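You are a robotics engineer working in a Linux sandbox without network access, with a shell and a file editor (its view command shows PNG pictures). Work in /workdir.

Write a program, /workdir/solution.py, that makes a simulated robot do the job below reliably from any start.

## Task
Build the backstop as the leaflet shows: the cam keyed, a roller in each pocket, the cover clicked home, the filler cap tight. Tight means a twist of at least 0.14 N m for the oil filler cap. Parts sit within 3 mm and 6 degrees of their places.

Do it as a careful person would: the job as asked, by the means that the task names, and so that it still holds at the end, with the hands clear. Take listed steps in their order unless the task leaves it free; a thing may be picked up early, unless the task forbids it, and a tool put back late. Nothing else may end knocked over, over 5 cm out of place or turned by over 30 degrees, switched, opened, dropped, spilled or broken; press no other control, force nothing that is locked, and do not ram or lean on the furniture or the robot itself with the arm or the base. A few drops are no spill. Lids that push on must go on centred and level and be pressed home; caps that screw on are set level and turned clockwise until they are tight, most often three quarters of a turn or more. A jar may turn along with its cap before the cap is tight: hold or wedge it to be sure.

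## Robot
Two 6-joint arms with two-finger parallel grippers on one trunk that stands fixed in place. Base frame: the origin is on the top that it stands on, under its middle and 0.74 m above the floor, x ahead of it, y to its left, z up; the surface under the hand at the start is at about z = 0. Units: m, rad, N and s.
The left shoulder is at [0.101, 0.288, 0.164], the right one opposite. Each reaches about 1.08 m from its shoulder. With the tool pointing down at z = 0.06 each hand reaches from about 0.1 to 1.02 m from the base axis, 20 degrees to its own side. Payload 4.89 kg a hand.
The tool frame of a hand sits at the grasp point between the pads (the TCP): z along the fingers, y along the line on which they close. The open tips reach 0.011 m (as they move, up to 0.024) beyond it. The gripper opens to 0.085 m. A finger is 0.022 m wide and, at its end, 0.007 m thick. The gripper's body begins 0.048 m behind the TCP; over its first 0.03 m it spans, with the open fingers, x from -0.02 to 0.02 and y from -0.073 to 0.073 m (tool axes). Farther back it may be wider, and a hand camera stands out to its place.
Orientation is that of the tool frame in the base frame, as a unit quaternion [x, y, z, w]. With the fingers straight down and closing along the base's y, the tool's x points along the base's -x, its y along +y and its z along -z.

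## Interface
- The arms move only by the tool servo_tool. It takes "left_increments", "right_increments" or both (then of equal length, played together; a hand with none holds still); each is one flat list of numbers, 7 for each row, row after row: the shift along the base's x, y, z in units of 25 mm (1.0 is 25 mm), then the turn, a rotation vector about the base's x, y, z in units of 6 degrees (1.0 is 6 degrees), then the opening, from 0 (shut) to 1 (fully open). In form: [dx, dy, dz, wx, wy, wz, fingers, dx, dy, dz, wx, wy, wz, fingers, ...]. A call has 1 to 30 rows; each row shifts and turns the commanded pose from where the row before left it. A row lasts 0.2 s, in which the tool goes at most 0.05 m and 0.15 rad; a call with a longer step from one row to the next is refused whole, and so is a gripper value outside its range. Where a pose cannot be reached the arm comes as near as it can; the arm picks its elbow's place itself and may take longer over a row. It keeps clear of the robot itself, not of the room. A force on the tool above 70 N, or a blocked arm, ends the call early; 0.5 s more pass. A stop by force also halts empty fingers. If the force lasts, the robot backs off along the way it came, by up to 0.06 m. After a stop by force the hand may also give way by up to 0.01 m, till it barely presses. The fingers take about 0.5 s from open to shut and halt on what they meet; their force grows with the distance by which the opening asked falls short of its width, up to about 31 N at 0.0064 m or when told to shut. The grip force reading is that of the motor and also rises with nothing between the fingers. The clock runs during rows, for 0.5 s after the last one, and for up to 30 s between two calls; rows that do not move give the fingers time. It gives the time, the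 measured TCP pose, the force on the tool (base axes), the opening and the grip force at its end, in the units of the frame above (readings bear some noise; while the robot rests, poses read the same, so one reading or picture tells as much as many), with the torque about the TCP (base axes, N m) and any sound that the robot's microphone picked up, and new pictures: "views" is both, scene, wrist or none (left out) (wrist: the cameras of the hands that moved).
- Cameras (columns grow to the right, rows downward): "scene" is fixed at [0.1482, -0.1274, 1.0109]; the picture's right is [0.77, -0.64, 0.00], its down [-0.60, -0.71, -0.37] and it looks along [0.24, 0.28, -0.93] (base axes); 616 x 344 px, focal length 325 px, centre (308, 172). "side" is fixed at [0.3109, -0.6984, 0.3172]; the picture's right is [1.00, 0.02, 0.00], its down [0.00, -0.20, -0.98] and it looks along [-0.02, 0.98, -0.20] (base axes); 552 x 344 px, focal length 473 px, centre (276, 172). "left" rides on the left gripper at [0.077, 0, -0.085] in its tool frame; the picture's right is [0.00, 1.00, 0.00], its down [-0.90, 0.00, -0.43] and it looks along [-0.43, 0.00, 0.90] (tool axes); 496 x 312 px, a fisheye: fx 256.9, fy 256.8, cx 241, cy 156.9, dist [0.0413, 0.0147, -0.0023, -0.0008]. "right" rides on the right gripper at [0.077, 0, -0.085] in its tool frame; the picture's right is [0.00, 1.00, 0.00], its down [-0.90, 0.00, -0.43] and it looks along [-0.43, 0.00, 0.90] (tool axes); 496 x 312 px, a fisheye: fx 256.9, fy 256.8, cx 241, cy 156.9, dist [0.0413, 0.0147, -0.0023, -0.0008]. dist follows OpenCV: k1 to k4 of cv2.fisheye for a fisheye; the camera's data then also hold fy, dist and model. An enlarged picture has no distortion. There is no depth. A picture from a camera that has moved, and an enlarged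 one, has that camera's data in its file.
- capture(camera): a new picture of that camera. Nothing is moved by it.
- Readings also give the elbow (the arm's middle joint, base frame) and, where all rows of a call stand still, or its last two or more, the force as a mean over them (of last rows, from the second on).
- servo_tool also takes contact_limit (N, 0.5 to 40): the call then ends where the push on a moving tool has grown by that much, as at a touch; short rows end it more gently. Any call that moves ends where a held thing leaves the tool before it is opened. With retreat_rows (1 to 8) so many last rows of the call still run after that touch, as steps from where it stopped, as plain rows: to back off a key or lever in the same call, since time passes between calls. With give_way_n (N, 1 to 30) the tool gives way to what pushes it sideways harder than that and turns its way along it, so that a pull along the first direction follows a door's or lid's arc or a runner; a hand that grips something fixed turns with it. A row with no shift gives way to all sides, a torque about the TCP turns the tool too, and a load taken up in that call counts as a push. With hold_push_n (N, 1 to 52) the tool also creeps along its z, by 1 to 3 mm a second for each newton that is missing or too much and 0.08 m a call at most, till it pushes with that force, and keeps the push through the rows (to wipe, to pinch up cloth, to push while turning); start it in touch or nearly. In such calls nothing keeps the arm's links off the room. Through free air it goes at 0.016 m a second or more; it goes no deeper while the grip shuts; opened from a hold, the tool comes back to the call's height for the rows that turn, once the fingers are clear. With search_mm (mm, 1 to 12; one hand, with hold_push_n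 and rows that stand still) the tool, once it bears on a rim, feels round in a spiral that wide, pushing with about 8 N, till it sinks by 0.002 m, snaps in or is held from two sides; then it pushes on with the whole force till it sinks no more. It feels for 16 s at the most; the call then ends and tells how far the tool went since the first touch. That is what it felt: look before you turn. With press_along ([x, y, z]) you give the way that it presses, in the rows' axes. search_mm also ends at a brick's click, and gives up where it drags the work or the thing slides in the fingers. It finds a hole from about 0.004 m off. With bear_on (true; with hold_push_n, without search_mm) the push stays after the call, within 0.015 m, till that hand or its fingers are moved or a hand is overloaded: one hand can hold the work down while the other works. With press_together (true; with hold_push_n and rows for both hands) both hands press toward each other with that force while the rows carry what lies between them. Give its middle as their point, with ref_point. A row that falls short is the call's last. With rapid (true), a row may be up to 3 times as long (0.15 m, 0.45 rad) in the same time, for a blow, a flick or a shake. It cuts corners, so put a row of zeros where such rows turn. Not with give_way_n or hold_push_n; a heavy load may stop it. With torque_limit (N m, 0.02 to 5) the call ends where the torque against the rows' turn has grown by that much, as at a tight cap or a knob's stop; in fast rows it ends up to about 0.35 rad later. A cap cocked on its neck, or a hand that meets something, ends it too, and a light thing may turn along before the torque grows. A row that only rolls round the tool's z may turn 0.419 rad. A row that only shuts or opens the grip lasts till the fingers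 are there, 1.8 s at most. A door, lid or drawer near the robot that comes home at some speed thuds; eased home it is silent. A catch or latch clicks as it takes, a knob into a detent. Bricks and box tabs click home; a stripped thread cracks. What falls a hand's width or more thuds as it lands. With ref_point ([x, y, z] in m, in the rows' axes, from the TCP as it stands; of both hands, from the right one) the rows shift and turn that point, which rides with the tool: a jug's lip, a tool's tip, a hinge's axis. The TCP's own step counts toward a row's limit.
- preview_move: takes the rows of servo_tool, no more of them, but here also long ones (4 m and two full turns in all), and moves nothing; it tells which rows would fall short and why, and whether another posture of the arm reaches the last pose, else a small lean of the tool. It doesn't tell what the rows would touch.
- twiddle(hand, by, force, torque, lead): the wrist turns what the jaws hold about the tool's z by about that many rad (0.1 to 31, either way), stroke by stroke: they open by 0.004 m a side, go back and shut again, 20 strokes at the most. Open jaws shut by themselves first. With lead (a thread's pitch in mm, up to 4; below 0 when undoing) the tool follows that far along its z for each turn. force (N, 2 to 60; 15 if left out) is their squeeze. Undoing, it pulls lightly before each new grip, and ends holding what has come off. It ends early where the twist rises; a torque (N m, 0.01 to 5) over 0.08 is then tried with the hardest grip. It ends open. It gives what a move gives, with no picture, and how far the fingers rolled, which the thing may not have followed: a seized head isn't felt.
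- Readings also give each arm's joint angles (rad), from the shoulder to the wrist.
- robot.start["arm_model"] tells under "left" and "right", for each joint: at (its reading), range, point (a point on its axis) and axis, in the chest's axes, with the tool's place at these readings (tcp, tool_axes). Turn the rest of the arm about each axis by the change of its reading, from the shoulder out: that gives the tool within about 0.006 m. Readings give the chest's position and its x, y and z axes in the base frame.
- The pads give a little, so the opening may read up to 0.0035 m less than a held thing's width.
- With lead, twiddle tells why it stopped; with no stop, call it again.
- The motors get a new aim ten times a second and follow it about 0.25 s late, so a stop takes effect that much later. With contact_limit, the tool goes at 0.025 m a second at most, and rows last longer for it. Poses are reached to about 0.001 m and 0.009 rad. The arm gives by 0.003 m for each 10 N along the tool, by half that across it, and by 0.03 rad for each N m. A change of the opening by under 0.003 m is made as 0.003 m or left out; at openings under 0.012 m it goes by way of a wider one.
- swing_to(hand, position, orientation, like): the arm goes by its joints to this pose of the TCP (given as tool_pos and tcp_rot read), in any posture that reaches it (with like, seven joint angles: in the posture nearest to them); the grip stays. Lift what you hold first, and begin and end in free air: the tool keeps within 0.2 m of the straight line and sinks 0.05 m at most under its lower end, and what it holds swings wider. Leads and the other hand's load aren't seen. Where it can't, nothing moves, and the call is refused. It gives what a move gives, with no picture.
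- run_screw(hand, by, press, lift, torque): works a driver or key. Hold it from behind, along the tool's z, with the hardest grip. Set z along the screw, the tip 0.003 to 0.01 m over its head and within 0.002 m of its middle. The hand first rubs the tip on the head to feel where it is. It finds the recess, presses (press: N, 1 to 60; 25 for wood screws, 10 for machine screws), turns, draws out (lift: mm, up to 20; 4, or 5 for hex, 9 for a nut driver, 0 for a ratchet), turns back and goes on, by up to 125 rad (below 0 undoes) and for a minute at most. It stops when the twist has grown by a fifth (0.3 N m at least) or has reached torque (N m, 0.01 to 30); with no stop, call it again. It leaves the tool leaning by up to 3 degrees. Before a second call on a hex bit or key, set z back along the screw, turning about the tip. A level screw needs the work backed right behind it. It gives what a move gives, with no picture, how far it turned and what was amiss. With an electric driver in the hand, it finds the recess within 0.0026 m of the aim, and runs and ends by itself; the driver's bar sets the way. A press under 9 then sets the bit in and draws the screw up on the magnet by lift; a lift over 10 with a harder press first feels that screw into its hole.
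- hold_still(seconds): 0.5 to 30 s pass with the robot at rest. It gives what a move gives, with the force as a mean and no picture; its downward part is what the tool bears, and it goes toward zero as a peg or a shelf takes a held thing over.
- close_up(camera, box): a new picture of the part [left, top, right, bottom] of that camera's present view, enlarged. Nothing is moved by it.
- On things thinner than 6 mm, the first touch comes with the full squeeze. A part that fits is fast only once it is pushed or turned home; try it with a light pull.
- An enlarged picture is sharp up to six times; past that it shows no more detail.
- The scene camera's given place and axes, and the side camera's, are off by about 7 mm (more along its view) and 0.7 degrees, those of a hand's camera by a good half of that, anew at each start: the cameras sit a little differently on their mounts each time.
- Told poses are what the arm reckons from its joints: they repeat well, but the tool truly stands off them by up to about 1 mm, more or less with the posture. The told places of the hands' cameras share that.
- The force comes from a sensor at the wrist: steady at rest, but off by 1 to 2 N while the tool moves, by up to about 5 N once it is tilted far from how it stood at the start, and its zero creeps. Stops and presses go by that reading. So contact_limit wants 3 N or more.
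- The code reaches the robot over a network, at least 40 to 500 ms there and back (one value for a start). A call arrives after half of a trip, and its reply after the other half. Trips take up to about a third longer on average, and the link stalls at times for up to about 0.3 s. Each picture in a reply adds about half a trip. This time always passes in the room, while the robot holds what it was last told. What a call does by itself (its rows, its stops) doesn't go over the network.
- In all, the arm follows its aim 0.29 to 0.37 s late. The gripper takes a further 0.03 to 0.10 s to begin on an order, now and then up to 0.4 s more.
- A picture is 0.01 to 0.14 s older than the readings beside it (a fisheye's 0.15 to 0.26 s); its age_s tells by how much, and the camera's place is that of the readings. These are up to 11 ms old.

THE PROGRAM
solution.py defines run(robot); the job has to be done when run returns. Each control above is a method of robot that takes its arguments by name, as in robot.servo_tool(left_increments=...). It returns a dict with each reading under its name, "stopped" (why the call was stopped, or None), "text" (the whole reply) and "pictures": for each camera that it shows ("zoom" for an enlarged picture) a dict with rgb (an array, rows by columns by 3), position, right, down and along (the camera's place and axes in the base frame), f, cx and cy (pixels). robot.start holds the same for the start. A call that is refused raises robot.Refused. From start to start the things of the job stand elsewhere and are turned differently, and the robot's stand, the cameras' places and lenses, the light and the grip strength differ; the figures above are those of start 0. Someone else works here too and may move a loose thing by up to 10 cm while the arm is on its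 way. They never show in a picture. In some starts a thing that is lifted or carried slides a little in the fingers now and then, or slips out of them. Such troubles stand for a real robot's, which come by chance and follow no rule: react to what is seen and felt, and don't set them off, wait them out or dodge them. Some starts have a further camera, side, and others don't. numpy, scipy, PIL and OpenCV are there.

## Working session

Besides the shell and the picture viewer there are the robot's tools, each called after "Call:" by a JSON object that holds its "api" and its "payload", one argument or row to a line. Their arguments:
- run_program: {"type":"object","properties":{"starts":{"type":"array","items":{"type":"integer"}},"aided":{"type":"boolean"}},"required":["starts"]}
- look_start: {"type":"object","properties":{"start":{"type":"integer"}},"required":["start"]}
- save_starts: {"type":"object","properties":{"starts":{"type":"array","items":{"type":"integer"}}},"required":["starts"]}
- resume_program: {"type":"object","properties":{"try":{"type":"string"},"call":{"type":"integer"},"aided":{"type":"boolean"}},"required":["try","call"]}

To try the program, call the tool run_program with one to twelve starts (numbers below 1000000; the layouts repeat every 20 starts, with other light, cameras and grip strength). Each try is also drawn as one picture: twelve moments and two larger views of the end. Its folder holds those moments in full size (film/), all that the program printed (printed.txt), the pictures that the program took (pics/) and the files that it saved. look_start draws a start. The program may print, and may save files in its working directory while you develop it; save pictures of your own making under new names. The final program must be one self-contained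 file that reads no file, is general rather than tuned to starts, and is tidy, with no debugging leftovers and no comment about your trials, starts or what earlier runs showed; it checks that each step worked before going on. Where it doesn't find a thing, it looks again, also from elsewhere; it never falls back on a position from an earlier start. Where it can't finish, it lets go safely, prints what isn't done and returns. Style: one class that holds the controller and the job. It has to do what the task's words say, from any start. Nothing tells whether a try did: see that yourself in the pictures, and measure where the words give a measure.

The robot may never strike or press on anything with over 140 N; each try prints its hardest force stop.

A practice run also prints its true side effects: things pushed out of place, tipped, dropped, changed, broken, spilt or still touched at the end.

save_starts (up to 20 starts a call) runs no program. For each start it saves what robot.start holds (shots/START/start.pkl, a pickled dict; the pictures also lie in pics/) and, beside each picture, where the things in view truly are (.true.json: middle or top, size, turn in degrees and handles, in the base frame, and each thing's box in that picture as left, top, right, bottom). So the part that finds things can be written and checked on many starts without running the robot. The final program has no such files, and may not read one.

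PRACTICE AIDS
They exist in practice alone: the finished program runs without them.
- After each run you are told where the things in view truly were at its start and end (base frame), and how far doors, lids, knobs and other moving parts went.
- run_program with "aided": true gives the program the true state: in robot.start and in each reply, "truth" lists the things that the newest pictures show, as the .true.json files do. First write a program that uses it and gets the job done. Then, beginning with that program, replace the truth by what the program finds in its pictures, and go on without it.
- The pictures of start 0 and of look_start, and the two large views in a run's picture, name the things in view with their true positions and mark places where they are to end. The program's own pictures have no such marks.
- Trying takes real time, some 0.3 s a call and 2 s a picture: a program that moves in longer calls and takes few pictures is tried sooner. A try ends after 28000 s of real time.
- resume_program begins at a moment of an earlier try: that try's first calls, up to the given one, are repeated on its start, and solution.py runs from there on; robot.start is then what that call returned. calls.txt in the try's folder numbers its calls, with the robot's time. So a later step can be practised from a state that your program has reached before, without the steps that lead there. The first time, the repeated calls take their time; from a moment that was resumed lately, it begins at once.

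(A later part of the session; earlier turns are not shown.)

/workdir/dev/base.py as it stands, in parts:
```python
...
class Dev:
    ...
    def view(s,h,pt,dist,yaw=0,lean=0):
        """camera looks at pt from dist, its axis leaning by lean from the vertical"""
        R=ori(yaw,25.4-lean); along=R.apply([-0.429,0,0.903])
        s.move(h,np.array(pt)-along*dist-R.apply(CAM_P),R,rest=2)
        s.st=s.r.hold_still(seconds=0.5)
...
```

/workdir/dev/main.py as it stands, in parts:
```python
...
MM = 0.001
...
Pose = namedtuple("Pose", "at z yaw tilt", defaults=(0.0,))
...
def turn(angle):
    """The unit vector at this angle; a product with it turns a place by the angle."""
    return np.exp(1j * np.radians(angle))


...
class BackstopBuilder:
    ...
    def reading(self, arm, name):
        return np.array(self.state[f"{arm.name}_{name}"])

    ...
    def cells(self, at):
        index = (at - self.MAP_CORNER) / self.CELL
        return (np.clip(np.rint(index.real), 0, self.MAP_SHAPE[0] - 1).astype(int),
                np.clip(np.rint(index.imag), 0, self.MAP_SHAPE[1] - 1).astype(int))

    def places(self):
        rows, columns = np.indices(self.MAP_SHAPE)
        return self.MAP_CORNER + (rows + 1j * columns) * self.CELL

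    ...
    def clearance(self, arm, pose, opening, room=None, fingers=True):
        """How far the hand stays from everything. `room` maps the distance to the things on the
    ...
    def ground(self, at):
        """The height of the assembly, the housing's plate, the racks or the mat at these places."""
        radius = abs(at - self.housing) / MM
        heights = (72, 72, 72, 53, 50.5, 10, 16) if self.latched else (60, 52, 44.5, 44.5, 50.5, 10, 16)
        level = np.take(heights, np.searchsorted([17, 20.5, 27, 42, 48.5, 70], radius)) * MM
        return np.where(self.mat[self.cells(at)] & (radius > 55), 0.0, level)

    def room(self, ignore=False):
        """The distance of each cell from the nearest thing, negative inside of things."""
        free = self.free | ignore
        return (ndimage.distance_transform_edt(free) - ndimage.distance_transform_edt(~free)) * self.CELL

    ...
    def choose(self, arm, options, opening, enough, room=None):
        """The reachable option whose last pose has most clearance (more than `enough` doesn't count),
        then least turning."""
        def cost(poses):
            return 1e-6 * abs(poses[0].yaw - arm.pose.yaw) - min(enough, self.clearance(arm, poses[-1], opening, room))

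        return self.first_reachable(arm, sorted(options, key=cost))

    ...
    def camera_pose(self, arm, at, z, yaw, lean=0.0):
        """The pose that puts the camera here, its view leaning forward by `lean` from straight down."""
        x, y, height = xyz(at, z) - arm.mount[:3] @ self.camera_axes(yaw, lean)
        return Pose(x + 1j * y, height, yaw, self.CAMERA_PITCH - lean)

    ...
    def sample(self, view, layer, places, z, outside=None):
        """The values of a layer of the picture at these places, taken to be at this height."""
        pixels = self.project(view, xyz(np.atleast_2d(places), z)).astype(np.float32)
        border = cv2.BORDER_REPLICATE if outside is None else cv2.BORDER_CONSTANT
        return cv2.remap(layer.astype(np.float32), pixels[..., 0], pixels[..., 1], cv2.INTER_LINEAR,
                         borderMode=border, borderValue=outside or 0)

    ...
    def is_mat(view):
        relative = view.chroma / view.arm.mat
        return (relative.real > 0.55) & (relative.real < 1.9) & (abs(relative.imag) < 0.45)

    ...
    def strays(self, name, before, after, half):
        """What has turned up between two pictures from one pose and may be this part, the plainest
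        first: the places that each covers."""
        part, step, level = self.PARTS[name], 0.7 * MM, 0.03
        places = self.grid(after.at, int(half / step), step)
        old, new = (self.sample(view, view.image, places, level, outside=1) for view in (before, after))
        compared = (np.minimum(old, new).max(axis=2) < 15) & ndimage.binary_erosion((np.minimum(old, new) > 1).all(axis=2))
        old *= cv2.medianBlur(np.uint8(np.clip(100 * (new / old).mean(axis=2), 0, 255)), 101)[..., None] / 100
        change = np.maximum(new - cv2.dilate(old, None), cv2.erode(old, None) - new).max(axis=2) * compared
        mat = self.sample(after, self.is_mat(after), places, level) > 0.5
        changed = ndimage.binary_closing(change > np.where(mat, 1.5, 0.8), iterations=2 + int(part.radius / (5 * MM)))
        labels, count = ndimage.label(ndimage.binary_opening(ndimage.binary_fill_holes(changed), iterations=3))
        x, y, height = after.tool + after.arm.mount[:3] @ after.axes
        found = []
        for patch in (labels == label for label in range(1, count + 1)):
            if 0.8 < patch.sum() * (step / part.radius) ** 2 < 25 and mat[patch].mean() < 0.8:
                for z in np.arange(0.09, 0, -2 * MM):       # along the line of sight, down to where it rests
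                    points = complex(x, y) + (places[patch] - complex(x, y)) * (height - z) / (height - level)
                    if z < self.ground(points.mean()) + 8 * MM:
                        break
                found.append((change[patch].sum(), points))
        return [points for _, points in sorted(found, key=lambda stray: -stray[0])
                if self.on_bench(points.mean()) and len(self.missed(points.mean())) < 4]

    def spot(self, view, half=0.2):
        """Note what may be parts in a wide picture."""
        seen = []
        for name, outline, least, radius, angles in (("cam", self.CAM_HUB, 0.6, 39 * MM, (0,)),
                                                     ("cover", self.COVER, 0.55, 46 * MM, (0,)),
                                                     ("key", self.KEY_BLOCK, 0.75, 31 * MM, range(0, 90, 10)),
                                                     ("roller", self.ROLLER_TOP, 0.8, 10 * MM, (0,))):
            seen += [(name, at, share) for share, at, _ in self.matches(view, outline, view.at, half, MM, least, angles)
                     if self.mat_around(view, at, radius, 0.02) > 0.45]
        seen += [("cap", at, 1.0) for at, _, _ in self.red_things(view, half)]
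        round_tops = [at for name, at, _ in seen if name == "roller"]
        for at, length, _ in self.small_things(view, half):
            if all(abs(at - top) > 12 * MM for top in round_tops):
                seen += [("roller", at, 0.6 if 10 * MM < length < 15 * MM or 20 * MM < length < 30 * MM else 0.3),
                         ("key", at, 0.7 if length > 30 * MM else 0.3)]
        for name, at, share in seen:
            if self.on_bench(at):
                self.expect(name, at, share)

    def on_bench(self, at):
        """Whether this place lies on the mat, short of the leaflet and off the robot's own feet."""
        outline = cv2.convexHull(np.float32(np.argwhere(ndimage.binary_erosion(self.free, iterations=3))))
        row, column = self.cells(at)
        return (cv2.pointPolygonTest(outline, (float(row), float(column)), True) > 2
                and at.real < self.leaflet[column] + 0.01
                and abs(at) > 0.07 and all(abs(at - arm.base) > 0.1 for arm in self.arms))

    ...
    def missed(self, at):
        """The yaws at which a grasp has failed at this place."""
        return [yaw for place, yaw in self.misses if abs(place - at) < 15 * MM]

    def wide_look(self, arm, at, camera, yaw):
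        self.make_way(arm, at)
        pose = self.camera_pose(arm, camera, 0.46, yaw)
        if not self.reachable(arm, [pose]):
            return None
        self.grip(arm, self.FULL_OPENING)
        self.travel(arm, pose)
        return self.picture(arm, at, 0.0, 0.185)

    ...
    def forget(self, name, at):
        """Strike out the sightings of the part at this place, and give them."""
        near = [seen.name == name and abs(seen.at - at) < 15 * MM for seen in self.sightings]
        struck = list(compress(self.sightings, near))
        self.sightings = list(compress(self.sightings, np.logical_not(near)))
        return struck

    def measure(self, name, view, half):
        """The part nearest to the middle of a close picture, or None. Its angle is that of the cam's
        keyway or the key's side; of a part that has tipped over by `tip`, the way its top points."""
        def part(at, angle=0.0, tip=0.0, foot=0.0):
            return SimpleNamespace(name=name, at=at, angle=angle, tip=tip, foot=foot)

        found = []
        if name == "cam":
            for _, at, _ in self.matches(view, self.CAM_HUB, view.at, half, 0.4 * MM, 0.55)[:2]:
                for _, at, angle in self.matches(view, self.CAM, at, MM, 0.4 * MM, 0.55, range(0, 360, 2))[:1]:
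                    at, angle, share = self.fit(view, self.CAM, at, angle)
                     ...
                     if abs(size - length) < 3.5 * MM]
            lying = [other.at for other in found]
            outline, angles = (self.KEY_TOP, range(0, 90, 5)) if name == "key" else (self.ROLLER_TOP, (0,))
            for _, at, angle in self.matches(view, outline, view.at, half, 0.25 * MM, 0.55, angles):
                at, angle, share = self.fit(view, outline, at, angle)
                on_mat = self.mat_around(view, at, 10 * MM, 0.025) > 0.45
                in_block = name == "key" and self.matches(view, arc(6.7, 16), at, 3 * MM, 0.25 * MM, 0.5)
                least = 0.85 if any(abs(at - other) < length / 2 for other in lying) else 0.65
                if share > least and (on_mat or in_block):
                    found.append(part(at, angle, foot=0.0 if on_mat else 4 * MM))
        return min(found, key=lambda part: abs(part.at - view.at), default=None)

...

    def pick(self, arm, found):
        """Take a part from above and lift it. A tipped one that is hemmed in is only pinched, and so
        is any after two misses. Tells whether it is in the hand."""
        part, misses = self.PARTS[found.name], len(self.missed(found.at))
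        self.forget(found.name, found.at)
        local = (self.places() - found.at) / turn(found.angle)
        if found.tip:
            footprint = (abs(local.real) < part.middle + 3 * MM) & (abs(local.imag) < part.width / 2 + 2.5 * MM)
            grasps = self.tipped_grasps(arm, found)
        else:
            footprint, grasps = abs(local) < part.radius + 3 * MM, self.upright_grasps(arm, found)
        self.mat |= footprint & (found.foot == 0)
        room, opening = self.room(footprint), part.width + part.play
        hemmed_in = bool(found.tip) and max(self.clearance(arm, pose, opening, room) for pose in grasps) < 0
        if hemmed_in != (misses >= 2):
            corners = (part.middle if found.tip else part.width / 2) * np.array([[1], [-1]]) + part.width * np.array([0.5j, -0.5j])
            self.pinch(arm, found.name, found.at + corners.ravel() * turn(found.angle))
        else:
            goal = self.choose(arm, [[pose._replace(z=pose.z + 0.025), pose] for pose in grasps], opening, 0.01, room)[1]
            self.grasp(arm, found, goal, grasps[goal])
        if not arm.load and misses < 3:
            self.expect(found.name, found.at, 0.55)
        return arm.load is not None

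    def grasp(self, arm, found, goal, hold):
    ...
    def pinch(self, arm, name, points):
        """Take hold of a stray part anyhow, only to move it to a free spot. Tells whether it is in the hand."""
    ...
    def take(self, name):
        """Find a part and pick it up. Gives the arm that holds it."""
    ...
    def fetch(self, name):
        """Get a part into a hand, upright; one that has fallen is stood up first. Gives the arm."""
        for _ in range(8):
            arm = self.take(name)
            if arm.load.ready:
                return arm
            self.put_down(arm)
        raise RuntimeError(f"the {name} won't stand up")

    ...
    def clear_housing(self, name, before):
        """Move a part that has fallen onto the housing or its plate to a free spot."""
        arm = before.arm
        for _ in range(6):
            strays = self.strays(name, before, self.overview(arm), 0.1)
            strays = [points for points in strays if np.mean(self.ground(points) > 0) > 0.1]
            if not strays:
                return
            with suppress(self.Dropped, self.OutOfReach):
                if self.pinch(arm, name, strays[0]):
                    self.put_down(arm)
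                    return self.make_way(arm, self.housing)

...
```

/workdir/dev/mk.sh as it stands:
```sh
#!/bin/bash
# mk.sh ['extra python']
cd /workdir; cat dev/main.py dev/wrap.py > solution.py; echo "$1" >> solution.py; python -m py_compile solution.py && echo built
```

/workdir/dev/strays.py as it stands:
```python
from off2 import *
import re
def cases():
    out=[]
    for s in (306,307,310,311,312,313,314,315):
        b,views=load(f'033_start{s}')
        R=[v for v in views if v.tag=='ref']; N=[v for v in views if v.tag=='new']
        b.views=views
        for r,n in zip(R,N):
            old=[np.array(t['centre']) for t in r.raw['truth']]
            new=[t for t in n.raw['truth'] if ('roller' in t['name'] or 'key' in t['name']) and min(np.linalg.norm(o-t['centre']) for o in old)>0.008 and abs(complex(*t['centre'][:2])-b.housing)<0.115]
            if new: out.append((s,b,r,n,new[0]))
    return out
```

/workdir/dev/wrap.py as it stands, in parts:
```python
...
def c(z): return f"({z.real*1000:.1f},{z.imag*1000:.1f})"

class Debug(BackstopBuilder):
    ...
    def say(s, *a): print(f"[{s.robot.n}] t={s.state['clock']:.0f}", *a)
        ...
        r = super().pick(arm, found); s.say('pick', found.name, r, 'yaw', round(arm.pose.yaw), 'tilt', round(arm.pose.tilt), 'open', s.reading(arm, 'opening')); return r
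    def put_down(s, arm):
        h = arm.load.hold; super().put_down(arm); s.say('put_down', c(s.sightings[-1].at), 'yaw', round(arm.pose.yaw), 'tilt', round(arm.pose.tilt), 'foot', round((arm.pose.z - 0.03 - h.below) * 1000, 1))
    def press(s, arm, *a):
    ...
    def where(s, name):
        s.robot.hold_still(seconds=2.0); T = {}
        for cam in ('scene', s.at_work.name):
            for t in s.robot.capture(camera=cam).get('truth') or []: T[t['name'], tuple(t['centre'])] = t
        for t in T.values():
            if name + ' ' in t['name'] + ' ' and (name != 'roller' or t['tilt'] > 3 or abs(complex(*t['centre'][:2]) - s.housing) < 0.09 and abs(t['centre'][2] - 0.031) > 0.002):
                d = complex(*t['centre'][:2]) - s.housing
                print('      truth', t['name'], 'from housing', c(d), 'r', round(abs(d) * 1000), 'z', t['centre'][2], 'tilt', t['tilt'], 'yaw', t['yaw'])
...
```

View /workdir/pics/m1.png

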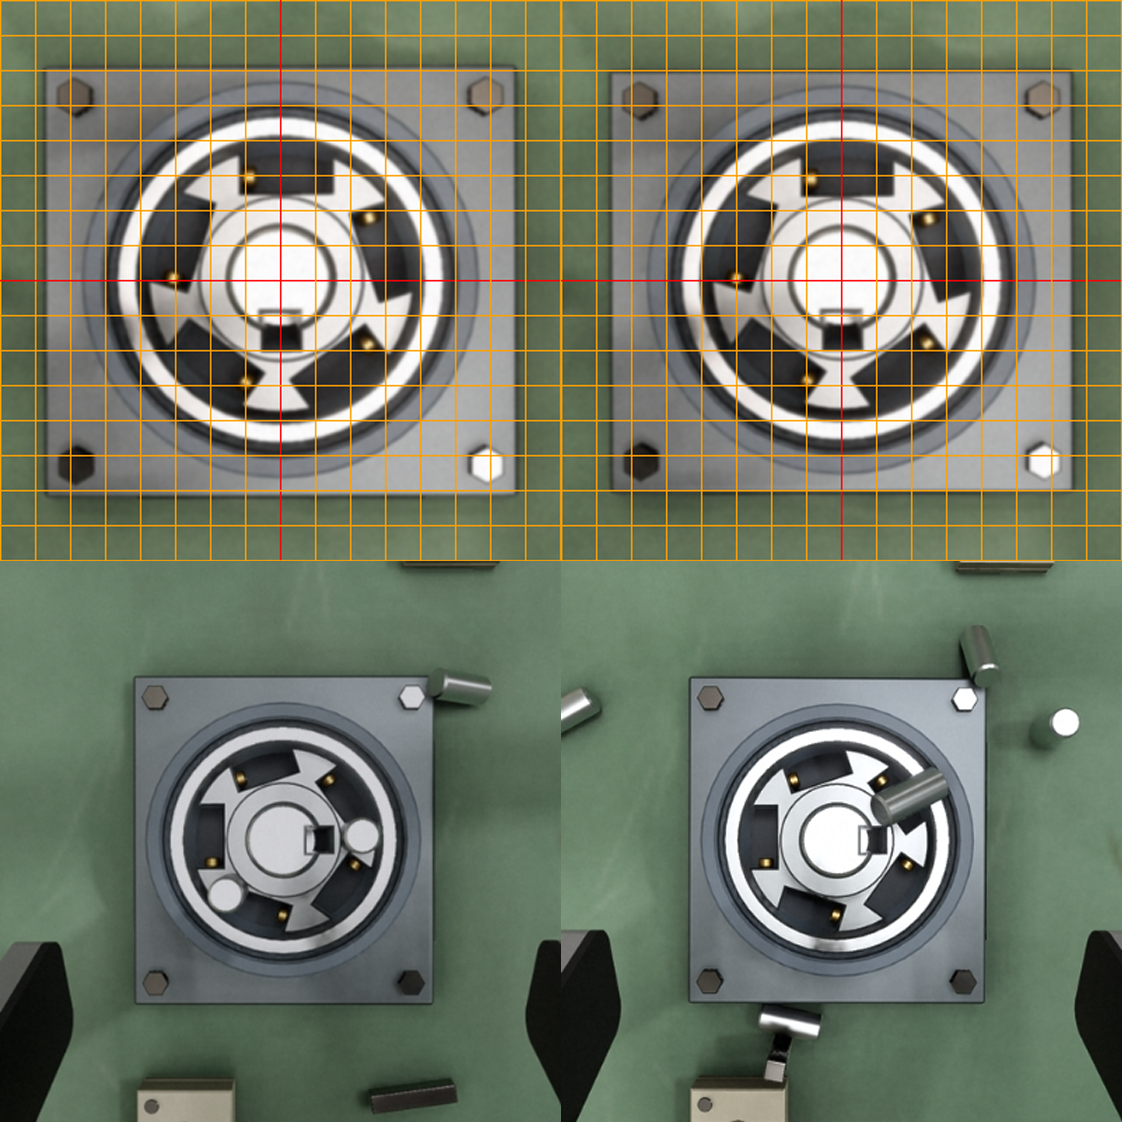

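View /workdir/pics/m2.png

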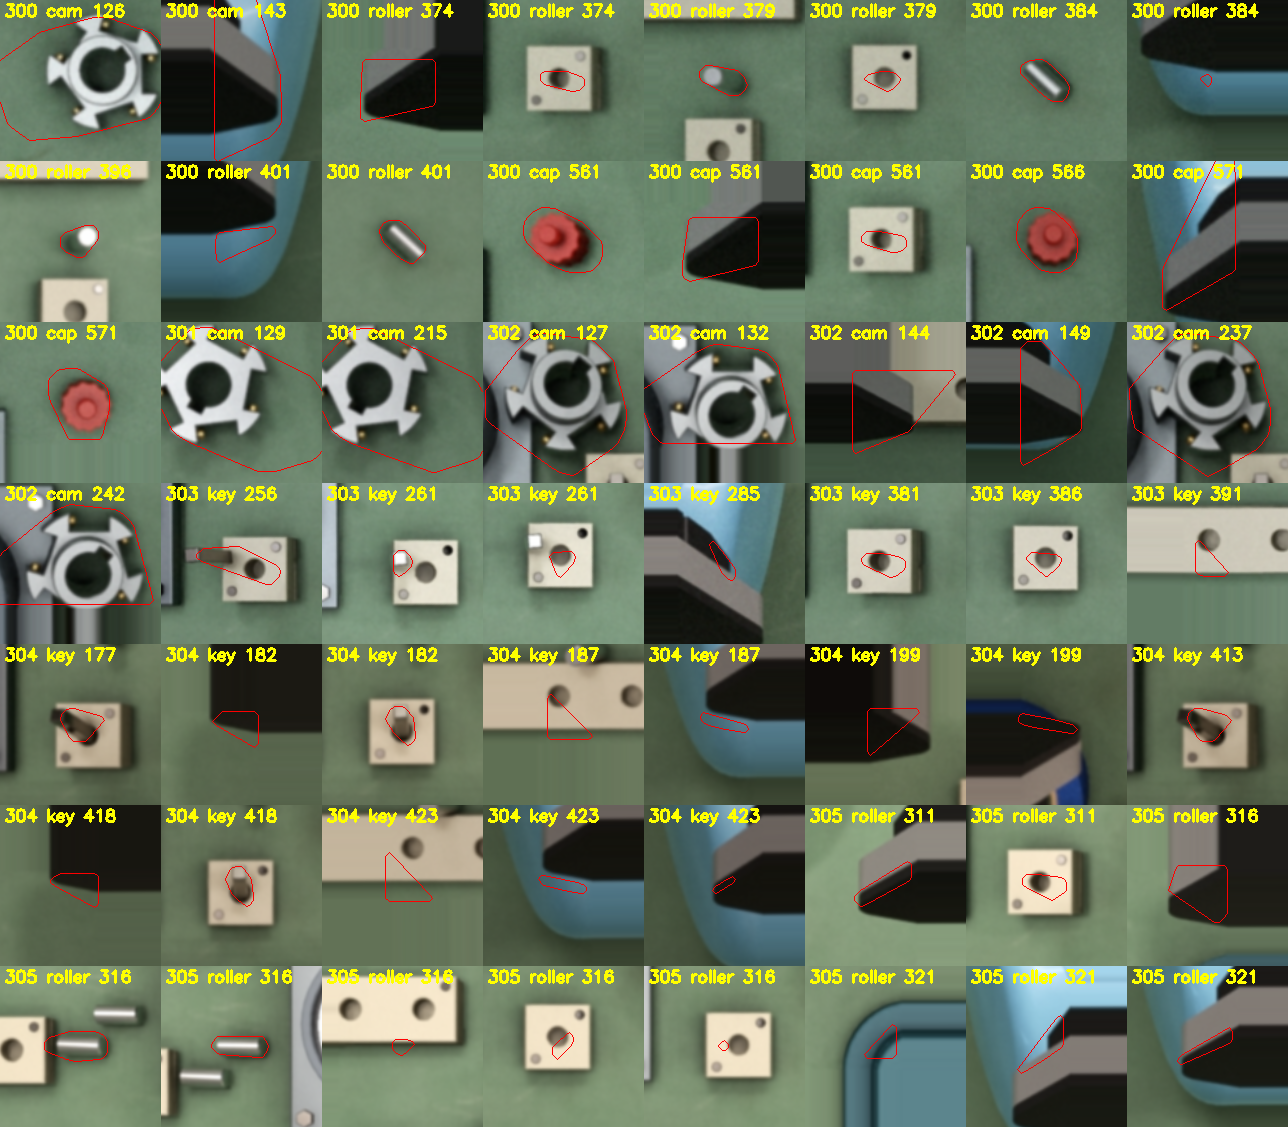

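```bash
cd /workdir/dev; cat > ed.py <<'E'
s=open('main.py').read()
def rep(a,b,n=1):
    global s
    assert s.count(a)==n,(s.count(a),a)
    s=s.replace(a,b)
def between(a,b,new):
    global s
    i=s.index(a); j=s.index(b,i); s=s[:i]+new+s[j:]
def save(): open('main.py','w').write(s); import py_compile; py_compile.compile('main.py',doraise=True)
E
cat > edit2.py <<'E'
from ed import *
between('''        radius = abs(at - self.housing) / MM
        heights''','''    def room(''','''        local = (at - self.housing) / turn(self.keyway) / MM
        local = abs(local.real) + 1j * abs(local.imag)
        rings = (72, 72, 72, 53, 50.5, 10) if self.latched else (60, 52, 44.5, 44.5, 50.5, 10)
        plate = np.take(rings, np.searchsorted([17, 20.5, 27, 42, 48.5], abs(local))) + 6 * (abs(local - (52 + 58j)) < 7)
        return np.where((local.real < 61) & (local.imag < 67), plate, 16 * ~self.mat[self.cells(at)]) * MM

''')
between('''        old, new = (self.sample(view, view.image, places, level, outside=1)''','''        labels, count = ndimage.label(ndimage.binary_opening(ndimage.binary_fill''','''        old, new = (np.maximum(1, self.sample(view, view.image, places, level, outside=0)) for view in (before, after))
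        dimmer = np.minimum(old, new).max(axis=2)
        mat = (self.sample(after, self.is_mat(after), places, level) > 0.5) & (self.ground(places) == 0)
        telling = ndimage.binary_erosion(dimmer > 1, iterations=3) & (dimmer < 15) & ~mat
        old *= cv2.medianBlur(np.uint8(np.clip(100 * (new / old).mean(axis=2), 0, 255)), 101)[..., None] / 100
        change = np.maximum(new - cv2.dilate(old, None), cv2.erode(old, None) - new).max(axis=2) * telling
        changed = ndimage.binary_closing(change > 0.8, iterations=2 + int(part.radius / (5 * MM)))
''')
rep(''' < 25 and mat[patch].mean() < 0.8:''',''' < 25:''')
rep('''            strays = [points for points in strays if np.mean(self.ground(points) > 0) > 0.1]
''','''            strays = [points for points in strays if self.ground(points).any()]
''')
rep('''        pose = self.camera_pose(arm, camera, 0.46, yaw)
''','''        pose = Pose(camera + 0.033 * turn(yaw), 0.35 - arm.floor, yaw, self.CAMERA_PITCH)
''')
rep('''                if share > least and (on_mat or in_block):
                    found.append(part(at, angle, foot=0.0 if on_mat else 4 * MM))
''','''                if share > least and (on_mat or name == "key"):
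                    found.append(part(at, angle, foot=0.0 if on_mat else 4 * MM if in_block else None))
''')
rep('''        keyway or the key's side; of a part that has tipped over by `tip`, the way its top points."""''',
'''        keyway or the key's side; of a part that has tipped over by `tip`, the way its top points. Its
        foot is None if it isn't plain what it stands on."""''')
between('''    def pick(self, arm, found):''','''        if not arm.load and misses < 3''','''    def pick(self, arm, found):
        """Take a part from above and lift it. It is only pinched if it is tipped and hemmed in, if its
        footing isn't plain, or after two misses. Tells whether it is in the hand."""
        part, misses = self.PARTS[found.name], len(self.missed(found.at))
        self.forget(found.name, found.at)
        length, local = part.middle if found.tip else part.width / 2, (self.places() - found.at) / turn(found.angle)
        if found.tip:
            footprint = (abs(local.real) < length + 3 * MM) & (abs(local.imag) < part.width / 2 + 2.5 * MM)
        else:
            footprint = abs(local) < part.radius + 3 * MM
        self.mat |= footprint & (found.foot == 0)
        room, opening = self.room(footprint), part.width + part.play
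        grasps = {} if found.foot is None else (self.tipped_grasps if found.tip else self.upright_grasps)(arm, found)
        hemmed_in = bool(found.tip) and max(self.clearance(arm, pose, opening, room) for pose in grasps) < 0
        if grasps and hemmed_in == (misses >= 2):
            goal = self.choose(arm, [[pose._replace(z=pose.z + 0.025), pose] for pose in grasps], opening, 0.01, room)[1]
            self.grasp(arm, found, goal, grasps[goal])
        else:
            corners = np.add.outer([-length, length], [-0.5j * part.width, 0.5j * part.width]).ravel()
            self.pinch(arm, found.name, found.at + corners * turn(found.angle))
''')
save()
E
python edit2.py && python t42.py | cut -c1-110
```

```text
306 key 0.01 66 83 [(320, (2-3j))] tilt 0 w 23 low 1 0.05 0.05
306 roller 0.023 0 55 [(48, (-5+42j)), (103, 4j)] tilt 0 w 7 low 17 0.05 0.05
306 roller 0.054 37 26 [(362, (-0+2j))] tilt 0 w 22 low 52 0.04 0.05
306 roller 0.006 90 96 [] 
306 roller 0.006 90 98 [] 
307 key 0.034 0 111 [] 
307 roller 0.049 0 26 [(290, (3+2j))] tilt 35 w 24 low 47 0.04 0.05
307 roller 0.023 0 55 [(99, (3-4j))] tilt 0 w 12 low 17 0.04 0.05
307 roller 0.006 90 101 [(56, (-11+128j))] tilt 35 w 6 low 46 0.05 0.05
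310 key 0.004 90 90 [(370, (-5-7j))] tilt 0 w 11 low 17 0.04 0.05
310 roller 0.054 45 27 [(335, (-0+0j))] tilt 35 w 14 low 46 0.04 0.05
310 roller 0.064 0 44 [(299, (2+0j)), (37, (51-29j))] tilt 0 w 17 low 46 0.05 0.05
310 roller 0.023 0 54 [(90, (-4-3j))] tilt 0 w 12 low 17 0.04 0.05
311 key 0.018 0 88 [] 
311 roller 0.016 91 65 [(327, (2+1j))] tilt 0 w 28 low 11 0.04 0.05
311 roller 0.006 90 105 [] 
312 roller 0.049 0 26 [(191, (1+0j))] tilt 35 w 12 low 46 0.04 0.05
312 roller 0.049 180 26 [(172, (-0-0j))] tilt 35 w 13 low 48 0.04 0.05
312 roller 0.011 60 96 [(133, (8+0j))] tilt 0 w 17 low 1 0.05 0.05
312 roller 0.006 90 112 [] 
313 key 0.018 0 85 [(51, (-1-14j))] tilt 0 w 7 low 17 0.05 0.05
313 roller 0.006 90 79 [] 
313 roller 0.013 0 100 [] 
313 roller 0.055 68 29 [(431, (1+1j))] tilt 35 w 17 low 47 0.04 0.05
313 roller 0.012 124 96 [(155, (3+9j))] tilt 35 w 16 low 8 0.04 0.05
314 key 0.034 0 107 [] 
314 roller 0.023 0 58 [(174, (3-0j))] tilt 0 w 17 low 11 0.04 0.05
314 roller 0.006 90 103 [] 
314 roller 0.041 109 27 [(449, (3+3j))] tilt 35 w 28 low 47 0.04 0.05
314 roller 0.054 40 26 [(314, 0j)] tilt 35 w 13 low 48 0.04 0.05
315 key 0.018 0 97 [(82, (2+10j))] tilt 0 w 8 low 17 0.04 0.05
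315 roller 0.016 89 72 [(258, (4+0j))] tilt 0 w 13 low 17 0.04 0.05
315 roller 0.023 0 58 [(161, (-1+3j))] tilt 0 w 17 low 11 0.04 0.05
315 roller 0.016 90 62 [(293, (2+0j))] tilt 0 w 27 low 11 0.04 0.05
315 roller 0.049 43 32 [(432, (2+0j))] tilt 0 w 16 low 52 0.04 0.05
315 roller 0.042 89 26 [(390, (5+1j))] tilt 35 w 28 low 47 0.04 0.05
```

View /workdir/pics/m1.png

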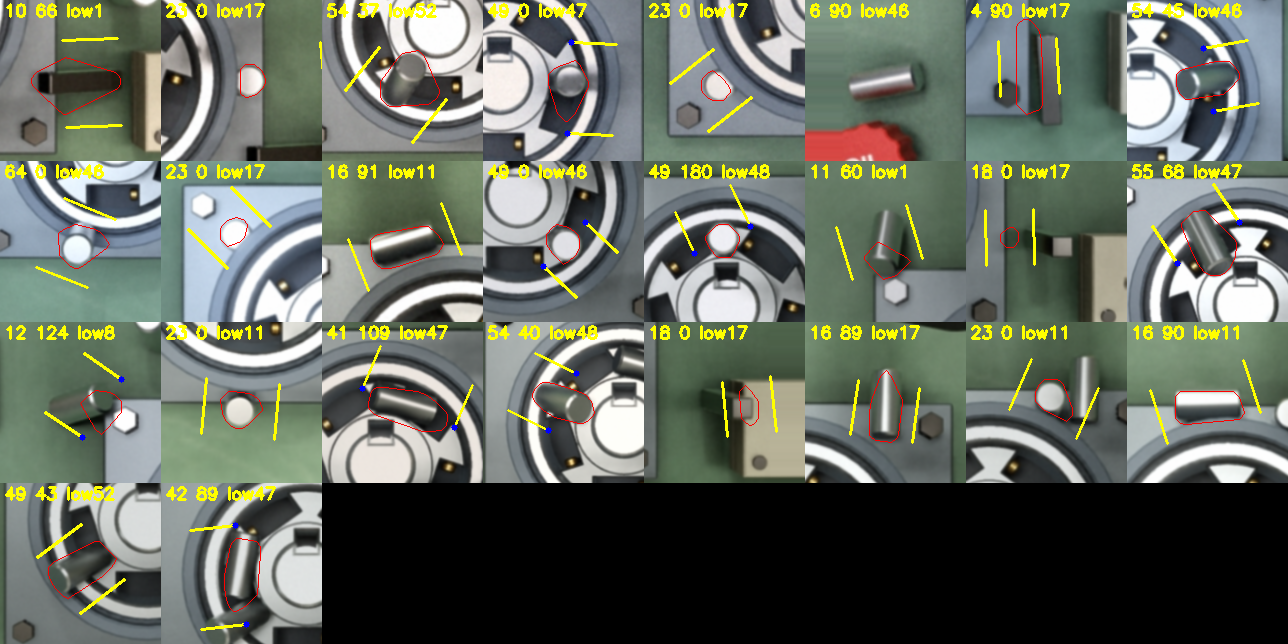

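```bash
cd /workdir/dev; cat > edit3.py <<'E'
from ed import *
rep('''        mat = (self.sample(after, self.is_mat(after), places, level) > 0.5) & (self.ground(places) == 0)
        telling = ndimage.binary_erosion(dimmer > 1, iterations=3) & (dimmer < 15) & ~mat
''','''        was_mat, mat = (self.sample(view, self.is_mat(view), places, level) > 0.5 for view in (before, after))
        mat &= self.ground(places) == 0
        telling = ndimage.binary_erosion(dimmer > 1, iterations=3) & (dimmer < 15) & (was_mat | ~mat)
''')
rep('''binary_closing(change > 0.8, iter''','''binary_closing(change > 0.8 + 0.7 * mat, iter''')
between('''                found.append((change[patch].sum(), points))''','''    def spot(''','''                found.append((len(self.missed(points.mean())), -change[patch].sum(), points))
        return [points for misses, _, points in sorted(found, key=lambda stray: stray[:2])
                if misses < 4 and self.on_bench(points.mean())]

''')
rep('''        for _ in range(6):
            strays = self''','''        for _ in range(8):
            strays = self''')
save()
w=open('wrap.py').read()
w=w.replace('''    def put_down(s, arm):''','''    def pinch(s, arm, name, points):
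        r = super().pinch(arm, name, points); s.say('pinch', name, r, 'at', c(points.mean() - s.housing), 'n', len(points) // 2, 'yaw', round(arm.pose.yaw), 'tilt', round(arm.pose.tilt), 'z', round(arm.pose.z * 1000 - 40), 'open', s.reading(arm, 'opening'))
        if not r: s.where(name)
        return r
    def overview(s, arm):
        old, s.tag = s.tag, 'overview'; v = super().overview(arm); s.tag = old; return v
    def put_down(s, arm):''')
w=w.replace("s.say('put_down', c(s.sightings[-1].at),","s.say('put_down', c(s.sightings[-1].at), 'tcp z', round(arm.pose.z * 1000 - 30),")
open('wrap.py','w').write(w)
E
python edit3.py; ./mk.sh "INJECT = dict(cam=0.6,key=0.6,roller=0.6,cover=0.6,cap=0.8); WHERE=(0.004,0.085)"
cat > lg.sh <<'E'
#!/bin/bash
# lg.sh run start... : the log without routine lines
r=$1; shift; for s in "$@"; do echo "== $s"; grep -v "preview\|calib\|keyway\|screw\|left the tool\|heard\|torque grew\|insert True\|sees True" /workdir/runs/${r}_start$s/log.txt | sed -e 's/^\[\([0-9]*\)\] t=[0-9]* /\1 /' -e 's/from housing //' -e 's/clutch //' | cut -c1-130; done
E
chmod +x lg.sh
```

```text
built
```

Call:
{"api": "run_program", "payload": {
  "starts": [410,411,412,413,414],
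  "aided": true
}}

```text
start 410: the program ran to its end; ended at 440 s after 296 calls; force stops 0; side effects: none; picture: runs/035_start410/film.png
truly, at the start (base frame, m): star cam middle [0.375, -0.009, 0.017], turned 45.0 degrees; black shaft key middle [0.43, 0.215, 0.022], turned -90.0 degrees; clutch roller middle [0.226, 0.198, 0.013], turned 123.0 degrees; clutch roller middle [0.482, -0.201, 0.013], turned 50.0 degrees; clutch roller middle [0.307, 0.2, 0.013], turned -89.0 degrees; clutch roller middle [0.481, 0.052, 0.013], turned 174.0 degrees; clutch roller middle [0.272, -0.108, 0.013], turned 127.0 degrees; backstop cover middle [0.497, 0.402, 0.014], turned 127.0 degrees; oil filler cap middle [0.259, 0.137, 0.012], turned -170.0 degrees; wire brush middle [0.66, 0.495, 0.02], turned -110.0 degrees; backstop leaflet middle [0.618, 0.088, 0.133], turned -88.0 degrees
truly, at the end (base frame, m): star cam middle [0.39, 0.095, 0.035], turned -90.0 degrees; black shaft key middle [0.424, 0.203, 0.034], turned -90.0 degrees; clutch roller middle [0.226, 0.198, 0.013], turned 123.0 degrees; clutch roller middle [0.482, -0.201, 0.013], turned 50.0 degrees; clutch roller middle [0.307, 0.2, 0.013], turned -89.0 degrees; clutch roller middle [0.481, 0.052, 0.013], turned 174.0 degrees; clutch roller middle [0.272, -0.108, 0.013], turned 127.0 degrees; backstop cover middle [0.497, 0.402, 0.014], turned 127.0 degrees; oil filler cap middle [0.259, 0.137, 0.012], turned -170.0 degrees; wire brush middle [0.66, 0.495, 0.02], turned -110.0 degrees
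Not done: key, roller, roller, roller, roller, roller, cover, cap (the right arm fell short).

start 411: the program ran to its end; ended at 2757 s after 1941 calls; force stops 0; side effects: none; picture: runs/035_start411/film.png
truly, at the start (base frame, m): star cam middle [0.218, 0.168, 0.017], turned 46.0 degrees; black shaft key middle [0.38, 0.165, 0.022], turned -90.0 degrees; clutch roller middle [0.368, 0.194, 0.013], turned -27.0 degrees; clutch roller middle [0.366, -0.167, 0.013], turned -55.0 degrees; clutch roller middle [0.32, -0.204, 0.013], turned -13.0 degrees; clutch roller middle [0.426, -0.207, 0.013], turned 30.0 degrees; clutch roller middle [0.163, -0.137, 0.013], turned 17.0 degrees; backstop cover middle [0.28, 0.309, 0.014], turned 152.0 degrees; oil filler cap middle [0.455, -0.122, 0.012], turned 130.0 degrees; backstop leaflet middle [0.605, 0.036, 0.133], turned -87.0 degrees; masking tape middle [0.59, -0.355, 0.013], turned -90.0 degrees; wire brush middle [0.61, 0.445, 0.02], turned -110.0 degrees
truly, at the end (base frame, m): star cam middle [0.339, 0.045, 0.035], turned -90.0 degrees; black shaft key middle [0.327, 0.045, 0.042], turned 90.0 degrees; clutch roller middle [0.318, 0.063, 0.031], turned -122.0 degrees; clutch roller middle [0.348, 0.017, 0.031], turned 143.0 degrees; clutch roller middle [0.369, 0.044, 0.031], turned -170.0 degrees; clutch roller middle [0.348, 0.072, 0.032], turned -96.0 degrees; clutch roller middle [0.316, 0.028, 0.031], turned 46.0 degrees; backstop cover middle [0.28, 0.309, 0.014], turned 152.0 degrees; oil filler cap middle [0.455, -0.122, 0.012], turned 130.0 degrees; wire brush middle [0.61, 0.445, 0.02], turned -110.0 degrees
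Not done: roller, cover, cap (no roller was found within reach).

start 412: the program ran to its end; ended at 2063 s after 1237 calls; force stops 0; side effects: none; picture: runs/035_start412/film.png
truly, at the start (base frame, m): star cam middle [0.257, 0.216, 0.017], turned -175.0 degrees; black shaft key middle [0.38, 0.165, 0.022], turned -90.0 degrees; clutch roller middle [0.185, -0.186, 0.013], turned 164.0 degrees; clutch roller middle [0.218, 0.092, 0.013], turned -68.0 degrees; clutch roller middle [0.172, 0.044, 0.013], turned -37.0 degrees; clutch roller middle [0.462, 0.07, 0.013], turned -86.0 degrees; clutch roller middle [0.197, -0.099, 0.013], turned -3.0 degrees; backstop cover middle [0.351, 0.346, 0.014], turned -50.0 degrees; oil filler cap middle [0.375, -0.2, 0.012], turned -21.0 degrees; backstop leaflet middle [0.603, 0.013, 0.133], turned -86.0 degrees; wire brush middle [0.61, 0.445, 0.02], turned -110.0 degrees; masking tape middle [0.59, -0.355, 0.013], turned -90.0 degrees
truly, at the end (base frame, m):

start 413: the program ran to its end; ended at 3004 s after 1847 calls; force stops 0; side effects: none; picture: runs/035_start413/film.png
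truly, at the start (base frame, m): star cam middle [0.34, 0.238, 0.017], turned 89.0 degrees; black shaft key middle [0.43, 0.215, 0.022], turned -90.0 degrees; clutch roller middle [0.136, -0.165, 0.013], turned -41.0 degrees; clutch roller middle [0.51, 0.214, 0.013], turned -138.0 degrees; clutch roller middle [0.436, -0.199, 0.013], turned 89.0 degrees; clutch roller middle [0.38, -0.224, 0.013], turned 161.0 degrees; clutch roller middle [0.221, -0.057, 0.013], turned 17.0 degrees; backstop cover middle [0.454, 0.306, 0.014], turned -102.0 degrees; oil filler cap middle [0.484, -0.101, 0.012], turned 99.0 degrees; backstop leaflet middle [0.649, 0.036, 0.133], turned -87.0 degrees; masking tape middle [0.64, -0.305, 0.013], turned -90.0 degrees; wire brush middle [0.66, 0.495, 0.02], turned -110.0 degrees
truly, at the end (base frame, m): 
Not done: cover, cap (no cover was found within reach).

start 414: the program ran to its end; ended at 1790 s after 1161 calls; force stops 0; side effects: none; picture: runs/035_start414/film.png
truly, at the start (base frame, m): star cam middle [0.228, -0.012, 0.017], turned 92.0 degrees; black shaft key middle [0.43, 0.215, 0.022], turned -90.0 degrees; clutch roller middle [0.277, -0.24, 0.013], turned -113.0 degrees; clutch roller middle [0.477, -0.146, 0.013], turned 18.0 degrees; clutch roller middle [0.232, -0.222, 0.013], turned -69.0 degrees; clutch roller middle [0.497, 0.015, 0.013], turned -57.0 degrees; clutch roller middle [0.492, 0.095, 0.013], turned -144.0 degrees; backstop cover middle [0.454, 0.339, 0.014], turned -152.0 degrees; oil filler cap middle [0.41, -0.211, 0.012], turned 46.0 degrees; backstop leaflet middle [0.659, 0.062, 0.133], turned -91.0 degrees; masking tape middle [0.64, -0.305, 0.013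], turned -90.0 degrees; wire brush middle [0.66, 0.495, 0.02], turned -110.0 degrees
truly, at the end (base frame, m): star cam middle [0.389, 0.095, 0.035], turned -90.0 degrees; black shaft key middle [0.378, 0.095, 0.042], turned -87.0 degrees; clutch roller middle [0.368, 0.113, 0.031], turned -161.0 degrees; clutch roller middle [0.366, 0.079, 0.031], turned 62.0 degrees; clutch roller middle [0.4, 0.121, 0.031], turned -98.0 degrees; clutch roller middle [0.399, 0.067, 0.031], turned -42.0 degrees; clutch roller middle [0.419, 0.094, 0.031], turned -56.0 degrees; backstop cover middle [0.136, 0.139, 0.014], turned -24.0 degrees; oil filler cap middle [0.41, -0.211, 0.012], turned 46.0 degrees; wire brush middle [0.66, 0.495, 0.02], turned -110.0 degrees
Not done: cover, cap (no cover was found within reach).
```

```bash
cd /workdir/dev; ./lg.sh 035 410 | head -50; ./lg.sh 035 411 | grep -v "inspect.*-> (\|pick roller True\|sees False None" | head -110
```

```text
== 410
no checkpoint Can't pickle <class '<run_path>.Pose'>: import of module '<run_path>' failed
82 install cam
94 inspect right cam (374.0,-7.0) -> ('(374.6,-8.1)', 314.3, 0.0, 0.0)
104 pick cam True yaw 73 tilt 0 open 0.0399
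   [105] INJECT cam at (-2.8,-20.3) from housing, z 113
107 DROPPED at (390.4,96.1) 143
      truth star cam (-27.8,-85.1) r 90 z 0.025 tilt 14 yaw -1.0
125 pinch cam True at (-29.5,-79.3) n 2605 yaw 87 tilt 0 z 48 open 0.0395
131 put_down (212.0,20.0) tcp z 51 yaw 89 tilt 0 foot 1.5
136 sees False None
146 inspect left cam (212.0,20.0) -> ('(211.6,13.1)', 267.7, 0.0, 0.0)
153 pick cam True yaw 88 tilt 0 open 0.0395
no checkpoint Can't pickle <class '<run_path>.Pose'>: import of module '<run_path>' failed
167 install key
176 inspect left key (428.0,216.0) -> ('(429.5,215.2)', 0.1, 0.0, 0.004)
186 pick key True yaw 0 tilt 0 open 0.008
   [187] INJECT key at (13.8,60.3) from housing, z 115
189 DROPPED at (377.2,95.2) 149
      truth black shaft key (34.2,107.9) r 113 z 0.034 tilt 0 yaw -90.0
201 press 59.7 12 proud -4.1
206 press 59.7 25 proud -4.5
218 inspect right key (419.0,-62.0) -> ('(404.1,-49.6)', 0.2, 0.0, 0.0)
229 pick key False yaw 0 tilt 0 open 0.0199
239 inspect right key (320.0,-37.0) -> ('(304.3,-24.9)', -0.1, 0.0, 0.0)
249 pick key False yaw 0 tilt 0 open 0.0199
254 inspect right key (319.0,-216.0) -> None
259 inspect right key (304.3,-24.9) -> ('(304.0,-24.4)', 0.1, 0.0, 0.0)
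270 pick key False yaw 0 tilt 0 open 0.0199
275 inspect right key (304.0,-24.4) -> ('(304.2,-24.3)', -0.0, 0.0, 0.0)
285 pinch key False at (-85.6,-119.4) n 2 yaw -43 tilt 1 z 25 open 0.0234
      truth black shaft key (34.2,107.9) r 113 z 0.034 tilt 0 yaw -90.0
288 pick key False yaw -43 tilt 1 open 0.0234
Not done: key, roller, roller, roller, roller, roller, cover, cap (the right arm fell short).
296 end
== 411
no checkpoint Can't pickle <class '<run_path>.Pose'>: import of module '<run_path>' failed
82 install cam
100 pick cam True yaw 94 tilt 0 open 0.04
no checkpoint Can't pickle <class '<run_path>.Pose'>: import of module '<run_path>' failed
111 install key
127 inspect right key (370.0,-116.0) -> None
143 pick key True yaw 0 tilt 0 open 0.008
   [144] INJECT key at (-13.0,0.3) from housing, z 118
146 DROPPED at (327.3,45.1) 148
      truth black shaft key (43.0,87.2) r 97 z 0.004 tilt 90 yaw 85.0
158 press 59.7 12 proud -4.1
163 press 59.7 25 proud -4.3
175 inspect right key (269.0,-86.0) -> None
180 inspect right key (271.0,-269.0) -> None
236 pinch key True at (43.2,86.7) n 2 yaw 86 tilt 0 z 25 open 0.036
236 pick key True yaw 86 tilt 0 open 0.036
242 put_down (284.0,188.0) tcp z 25 yaw 78 tilt 0 foot -24.9
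259 pick key True yaw -193 tilt -30 open 0.008
265 put_down (212.0,164.0) tcp z 28 yaw -173 tilt 60 foot -0.1
277 pick key True yaw -173 tilt 0 open 0.008
288 press 59.7 12 proud 0.3
no checkpoint Can't pickle <class '<run_path>.Pose'>: import of module '<run_path>' failed
288 install roller
   [310] INJECT roller at (18.8,85.1) from housing, z 115
312 DROPPED at (348.5,69.0) 132
no checkpoint Can't pickle <class '<run_path>.Pose'>: import of module '<run_path>' failed
375 install roller
no checkpoint Can't pickle <class '<run_path>.Pose'>: import of module '<run_path>' failed
407 install roller
no checkpoint Can't pickle <class '<run_path>.Pose'>: import of module '<run_path>' failed
443 install roller
   [464] INJECT roller at (21.0,-24.0) from housing, z 115
466 DROPPED at (348.1,66.8) 131
      truth roller (51.0,-128.8) r 138 z 0.006 tilt 90 yaw -59.0
490 inspect left roller (214.6,199.3) -> None
495 inspect left roller (204.5,181.4) -> None
500 inspect left roller (245.6,180.1) -> None
505 inspect left roller (200.0,161.1) -> None
510 inspect left roller (200.4,140.9) -> None
517 inspect left roller (80.8,-252.7) -> None
526 inspect right roller (288.6,-266.1) -> None
567 inspect left roller (363.0,179.0) -> None
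576 pinch roller False at (24.2,126.4) n 106 yaw 15 tilt 0 z 68 open 0.0208
      truth roller (51.0,-128.8) r 138 z 0.006 tilt 90 yaw -59.0
584 inspect left roller (358.8,164.0) -> None
599 pick roller False yaw 34 tilt -30 open 0.0224
612 pick roller False yaw 33 tilt -30 open 0.0224
626 pinch roller True at (51.5,-129.1) n 2 yaw 64 tilt 0 z 25 open 0.012
632 put_down (404.0,-220.0) tcp z 26 yaw 71 tilt 0 foot -24.2
659 put_down (452.0,-268.0) tcp z 25 yaw -97 tilt 50 foot -1.1
709 pinch roller False at (9.5,25.3) n 317 yaw -114 tilt 35 z 73 open 0.034
      truth roller (8.0,27.2) r 28 z 0.032 tilt 149 yaw -96.0
727 pinch roller False at (9.5,25.2) n 313 yaw -84 tilt 0 z 77 open 0.0348
      truth roller (8.0,27.2) r 28 z 0.032 tilt 149 yaw -96.0
745 pinch roller False at (9.5,25.3) n 318 yaw 36 tilt 0 z 77 open 0.0328
      truth roller (8.0,27.2) r 28 z 0.032 tilt 149 yaw -96.0
760 pinch roller False at (9.4,25.3) n 315 yaw -24 tilt 0 z 85 open 0.0248
      truth roller (8.0,27.2) r 28 z 0.032 tilt 149 yaw -96.0
786 inspect left roller (85.1,-254.7) -> None
795 inspect right roller (288.1,-267.4) -> None
802 inspect right roller (93.5,273.1) -> None
813 pinch roller False at (-246.6,228.4) n 108 yaw 81 tilt 0 z 25 open 0.018
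      truth roller (8.0,27.2) r 28 z 0.032 tilt 149 yaw -96.0
825 inspect left roller (371.2,202.1) -> None
837 pinch roller False at (34.5,153.5) n 33 yaw -70 tilt 0 z 68 open 0.018
      truth roller (8.0,27.2) r 28 z 0.032 tilt 149 yaw -96.0
845 inspect left roller (230.3,193.6) -> None
853 pinch roller False at (-109.8,148.8) n 143 yaw -50 tilt 0 z 25 open 0.0228
      truth roller (8.0,27.2) r 28 z 0.032 tilt 149 yaw -96.0
861 inspect left roller (199.4,189.1) -> None
872 pinch roller False at (-140.6,144.3) n 89 yaw -129 tilt 0 z 25 open 0.0188
      truth roller (8.0,27.2) r 28 z 0.032 tilt 149 yaw -96.0
880 inspect left roller (383.5,172.1) -> None
892 pinch roller False at (43.5,127.3) n 100 yaw -133 tilt 0 z 68 open 0.0228
      truth roller (8.0,27.2) r 28 z 0.032 tilt 149 yaw -96.0
900 inspect left roller (225.0,168.2) -> None
911 pinch roller False at (-115.0,123.4) n 125 yaw -71 tilt 0 z 25 open 0.02
      truth roller (8.0,27.2) r 28 z 0.032 tilt 149 yaw -96.0
919 inspect left roller (246.0,162.0) -> None
930 pinch roller False at (-94.1,117.2) n 170 yaw -99 tilt 0 z 25 open 0.024
      truth roller (8.0,27.2) r 28 z 0.032 tilt 149 yaw -96.0
938 inspect left roller (190.5,158.6) -> None
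948 pinch roller False at (-149.5,113.8) n 90 yaw -61 tilt 0 z 25 open 0.0188
      truth roller (8.0,27.2) r 28 z 0.032 tilt 149 yaw -96.0
956 inspect left roller (218.7,139.8) -> None
965 pinch roller False at (-121.4,95.0) n 121 yaw 14 tilt 0 z 25 open 0.02
      truth roller (8.0,27.2) r 28 z 0.032 tilt 149 yaw -96.0
975 inspect right roller (168.1,-140.9) -> None
984 pinch roller False at (-171.9,-185.7) n 112 yaw 47 tilt 0 z 25 open 0.0208
      truth roller (8.0,27.2) r 28 z 0.032 tilt 149 yaw -96.0
992 inspect right roller (373.1,-170.6) -> None
1003 pinch roller False at (33.1,-215.4) n 96 yaw 69 tilt 0 z 25 open 0.0208
      truth roller (8.0,27.2) r 28 z 0.032 tilt 149 yaw -96.0
1011 inspect right roller (325.7,-206.8) -> None
1022 pinch roller False at (-14.3,-251.6) n 121 yaw 66 tilt 0 z 25 open 0.0228
      truth roller (8.0,27.2) r 28 z 0.032 tilt 149 yaw -96.0
1030 inspect right roller (434.9,-208.2) -> None
1038 pinch roller False at (94.9,-253.0) n 44 yaw 91 tilt 0 z 25 open 0.018
      truth roller (8.0,27.2) r 28 z 0.032 tilt 149 yaw -96.0
1082 inspect left roller (363.0,179.0) -> None
1091 pinch roller True at (24.3,125.7) n 108 yaw 45 tilt 0 z 41 open 0.0116
1097 put_down (284.0,188.0) tcp z 25 yaw 38 tilt 0 foot -24.8
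no checkpoint Can't pickle <class '<run_path>.Pose'>: import of module '<run_path>' failed
1129 install roller
1140 inspect right roller (288.0,-268.3) -> None
1147 inspect left roller (370.9,202.0) -> None
1159 pinch roller False at (34.5,153.5) n 32 yaw -70 tilt 0 z 42 open 0.0168
      truth roller (8.0,27.2) r 28 z 0.032 tilt 149 yaw -96.0
1167 inspect left roller (230.3,193.6) -> None
```

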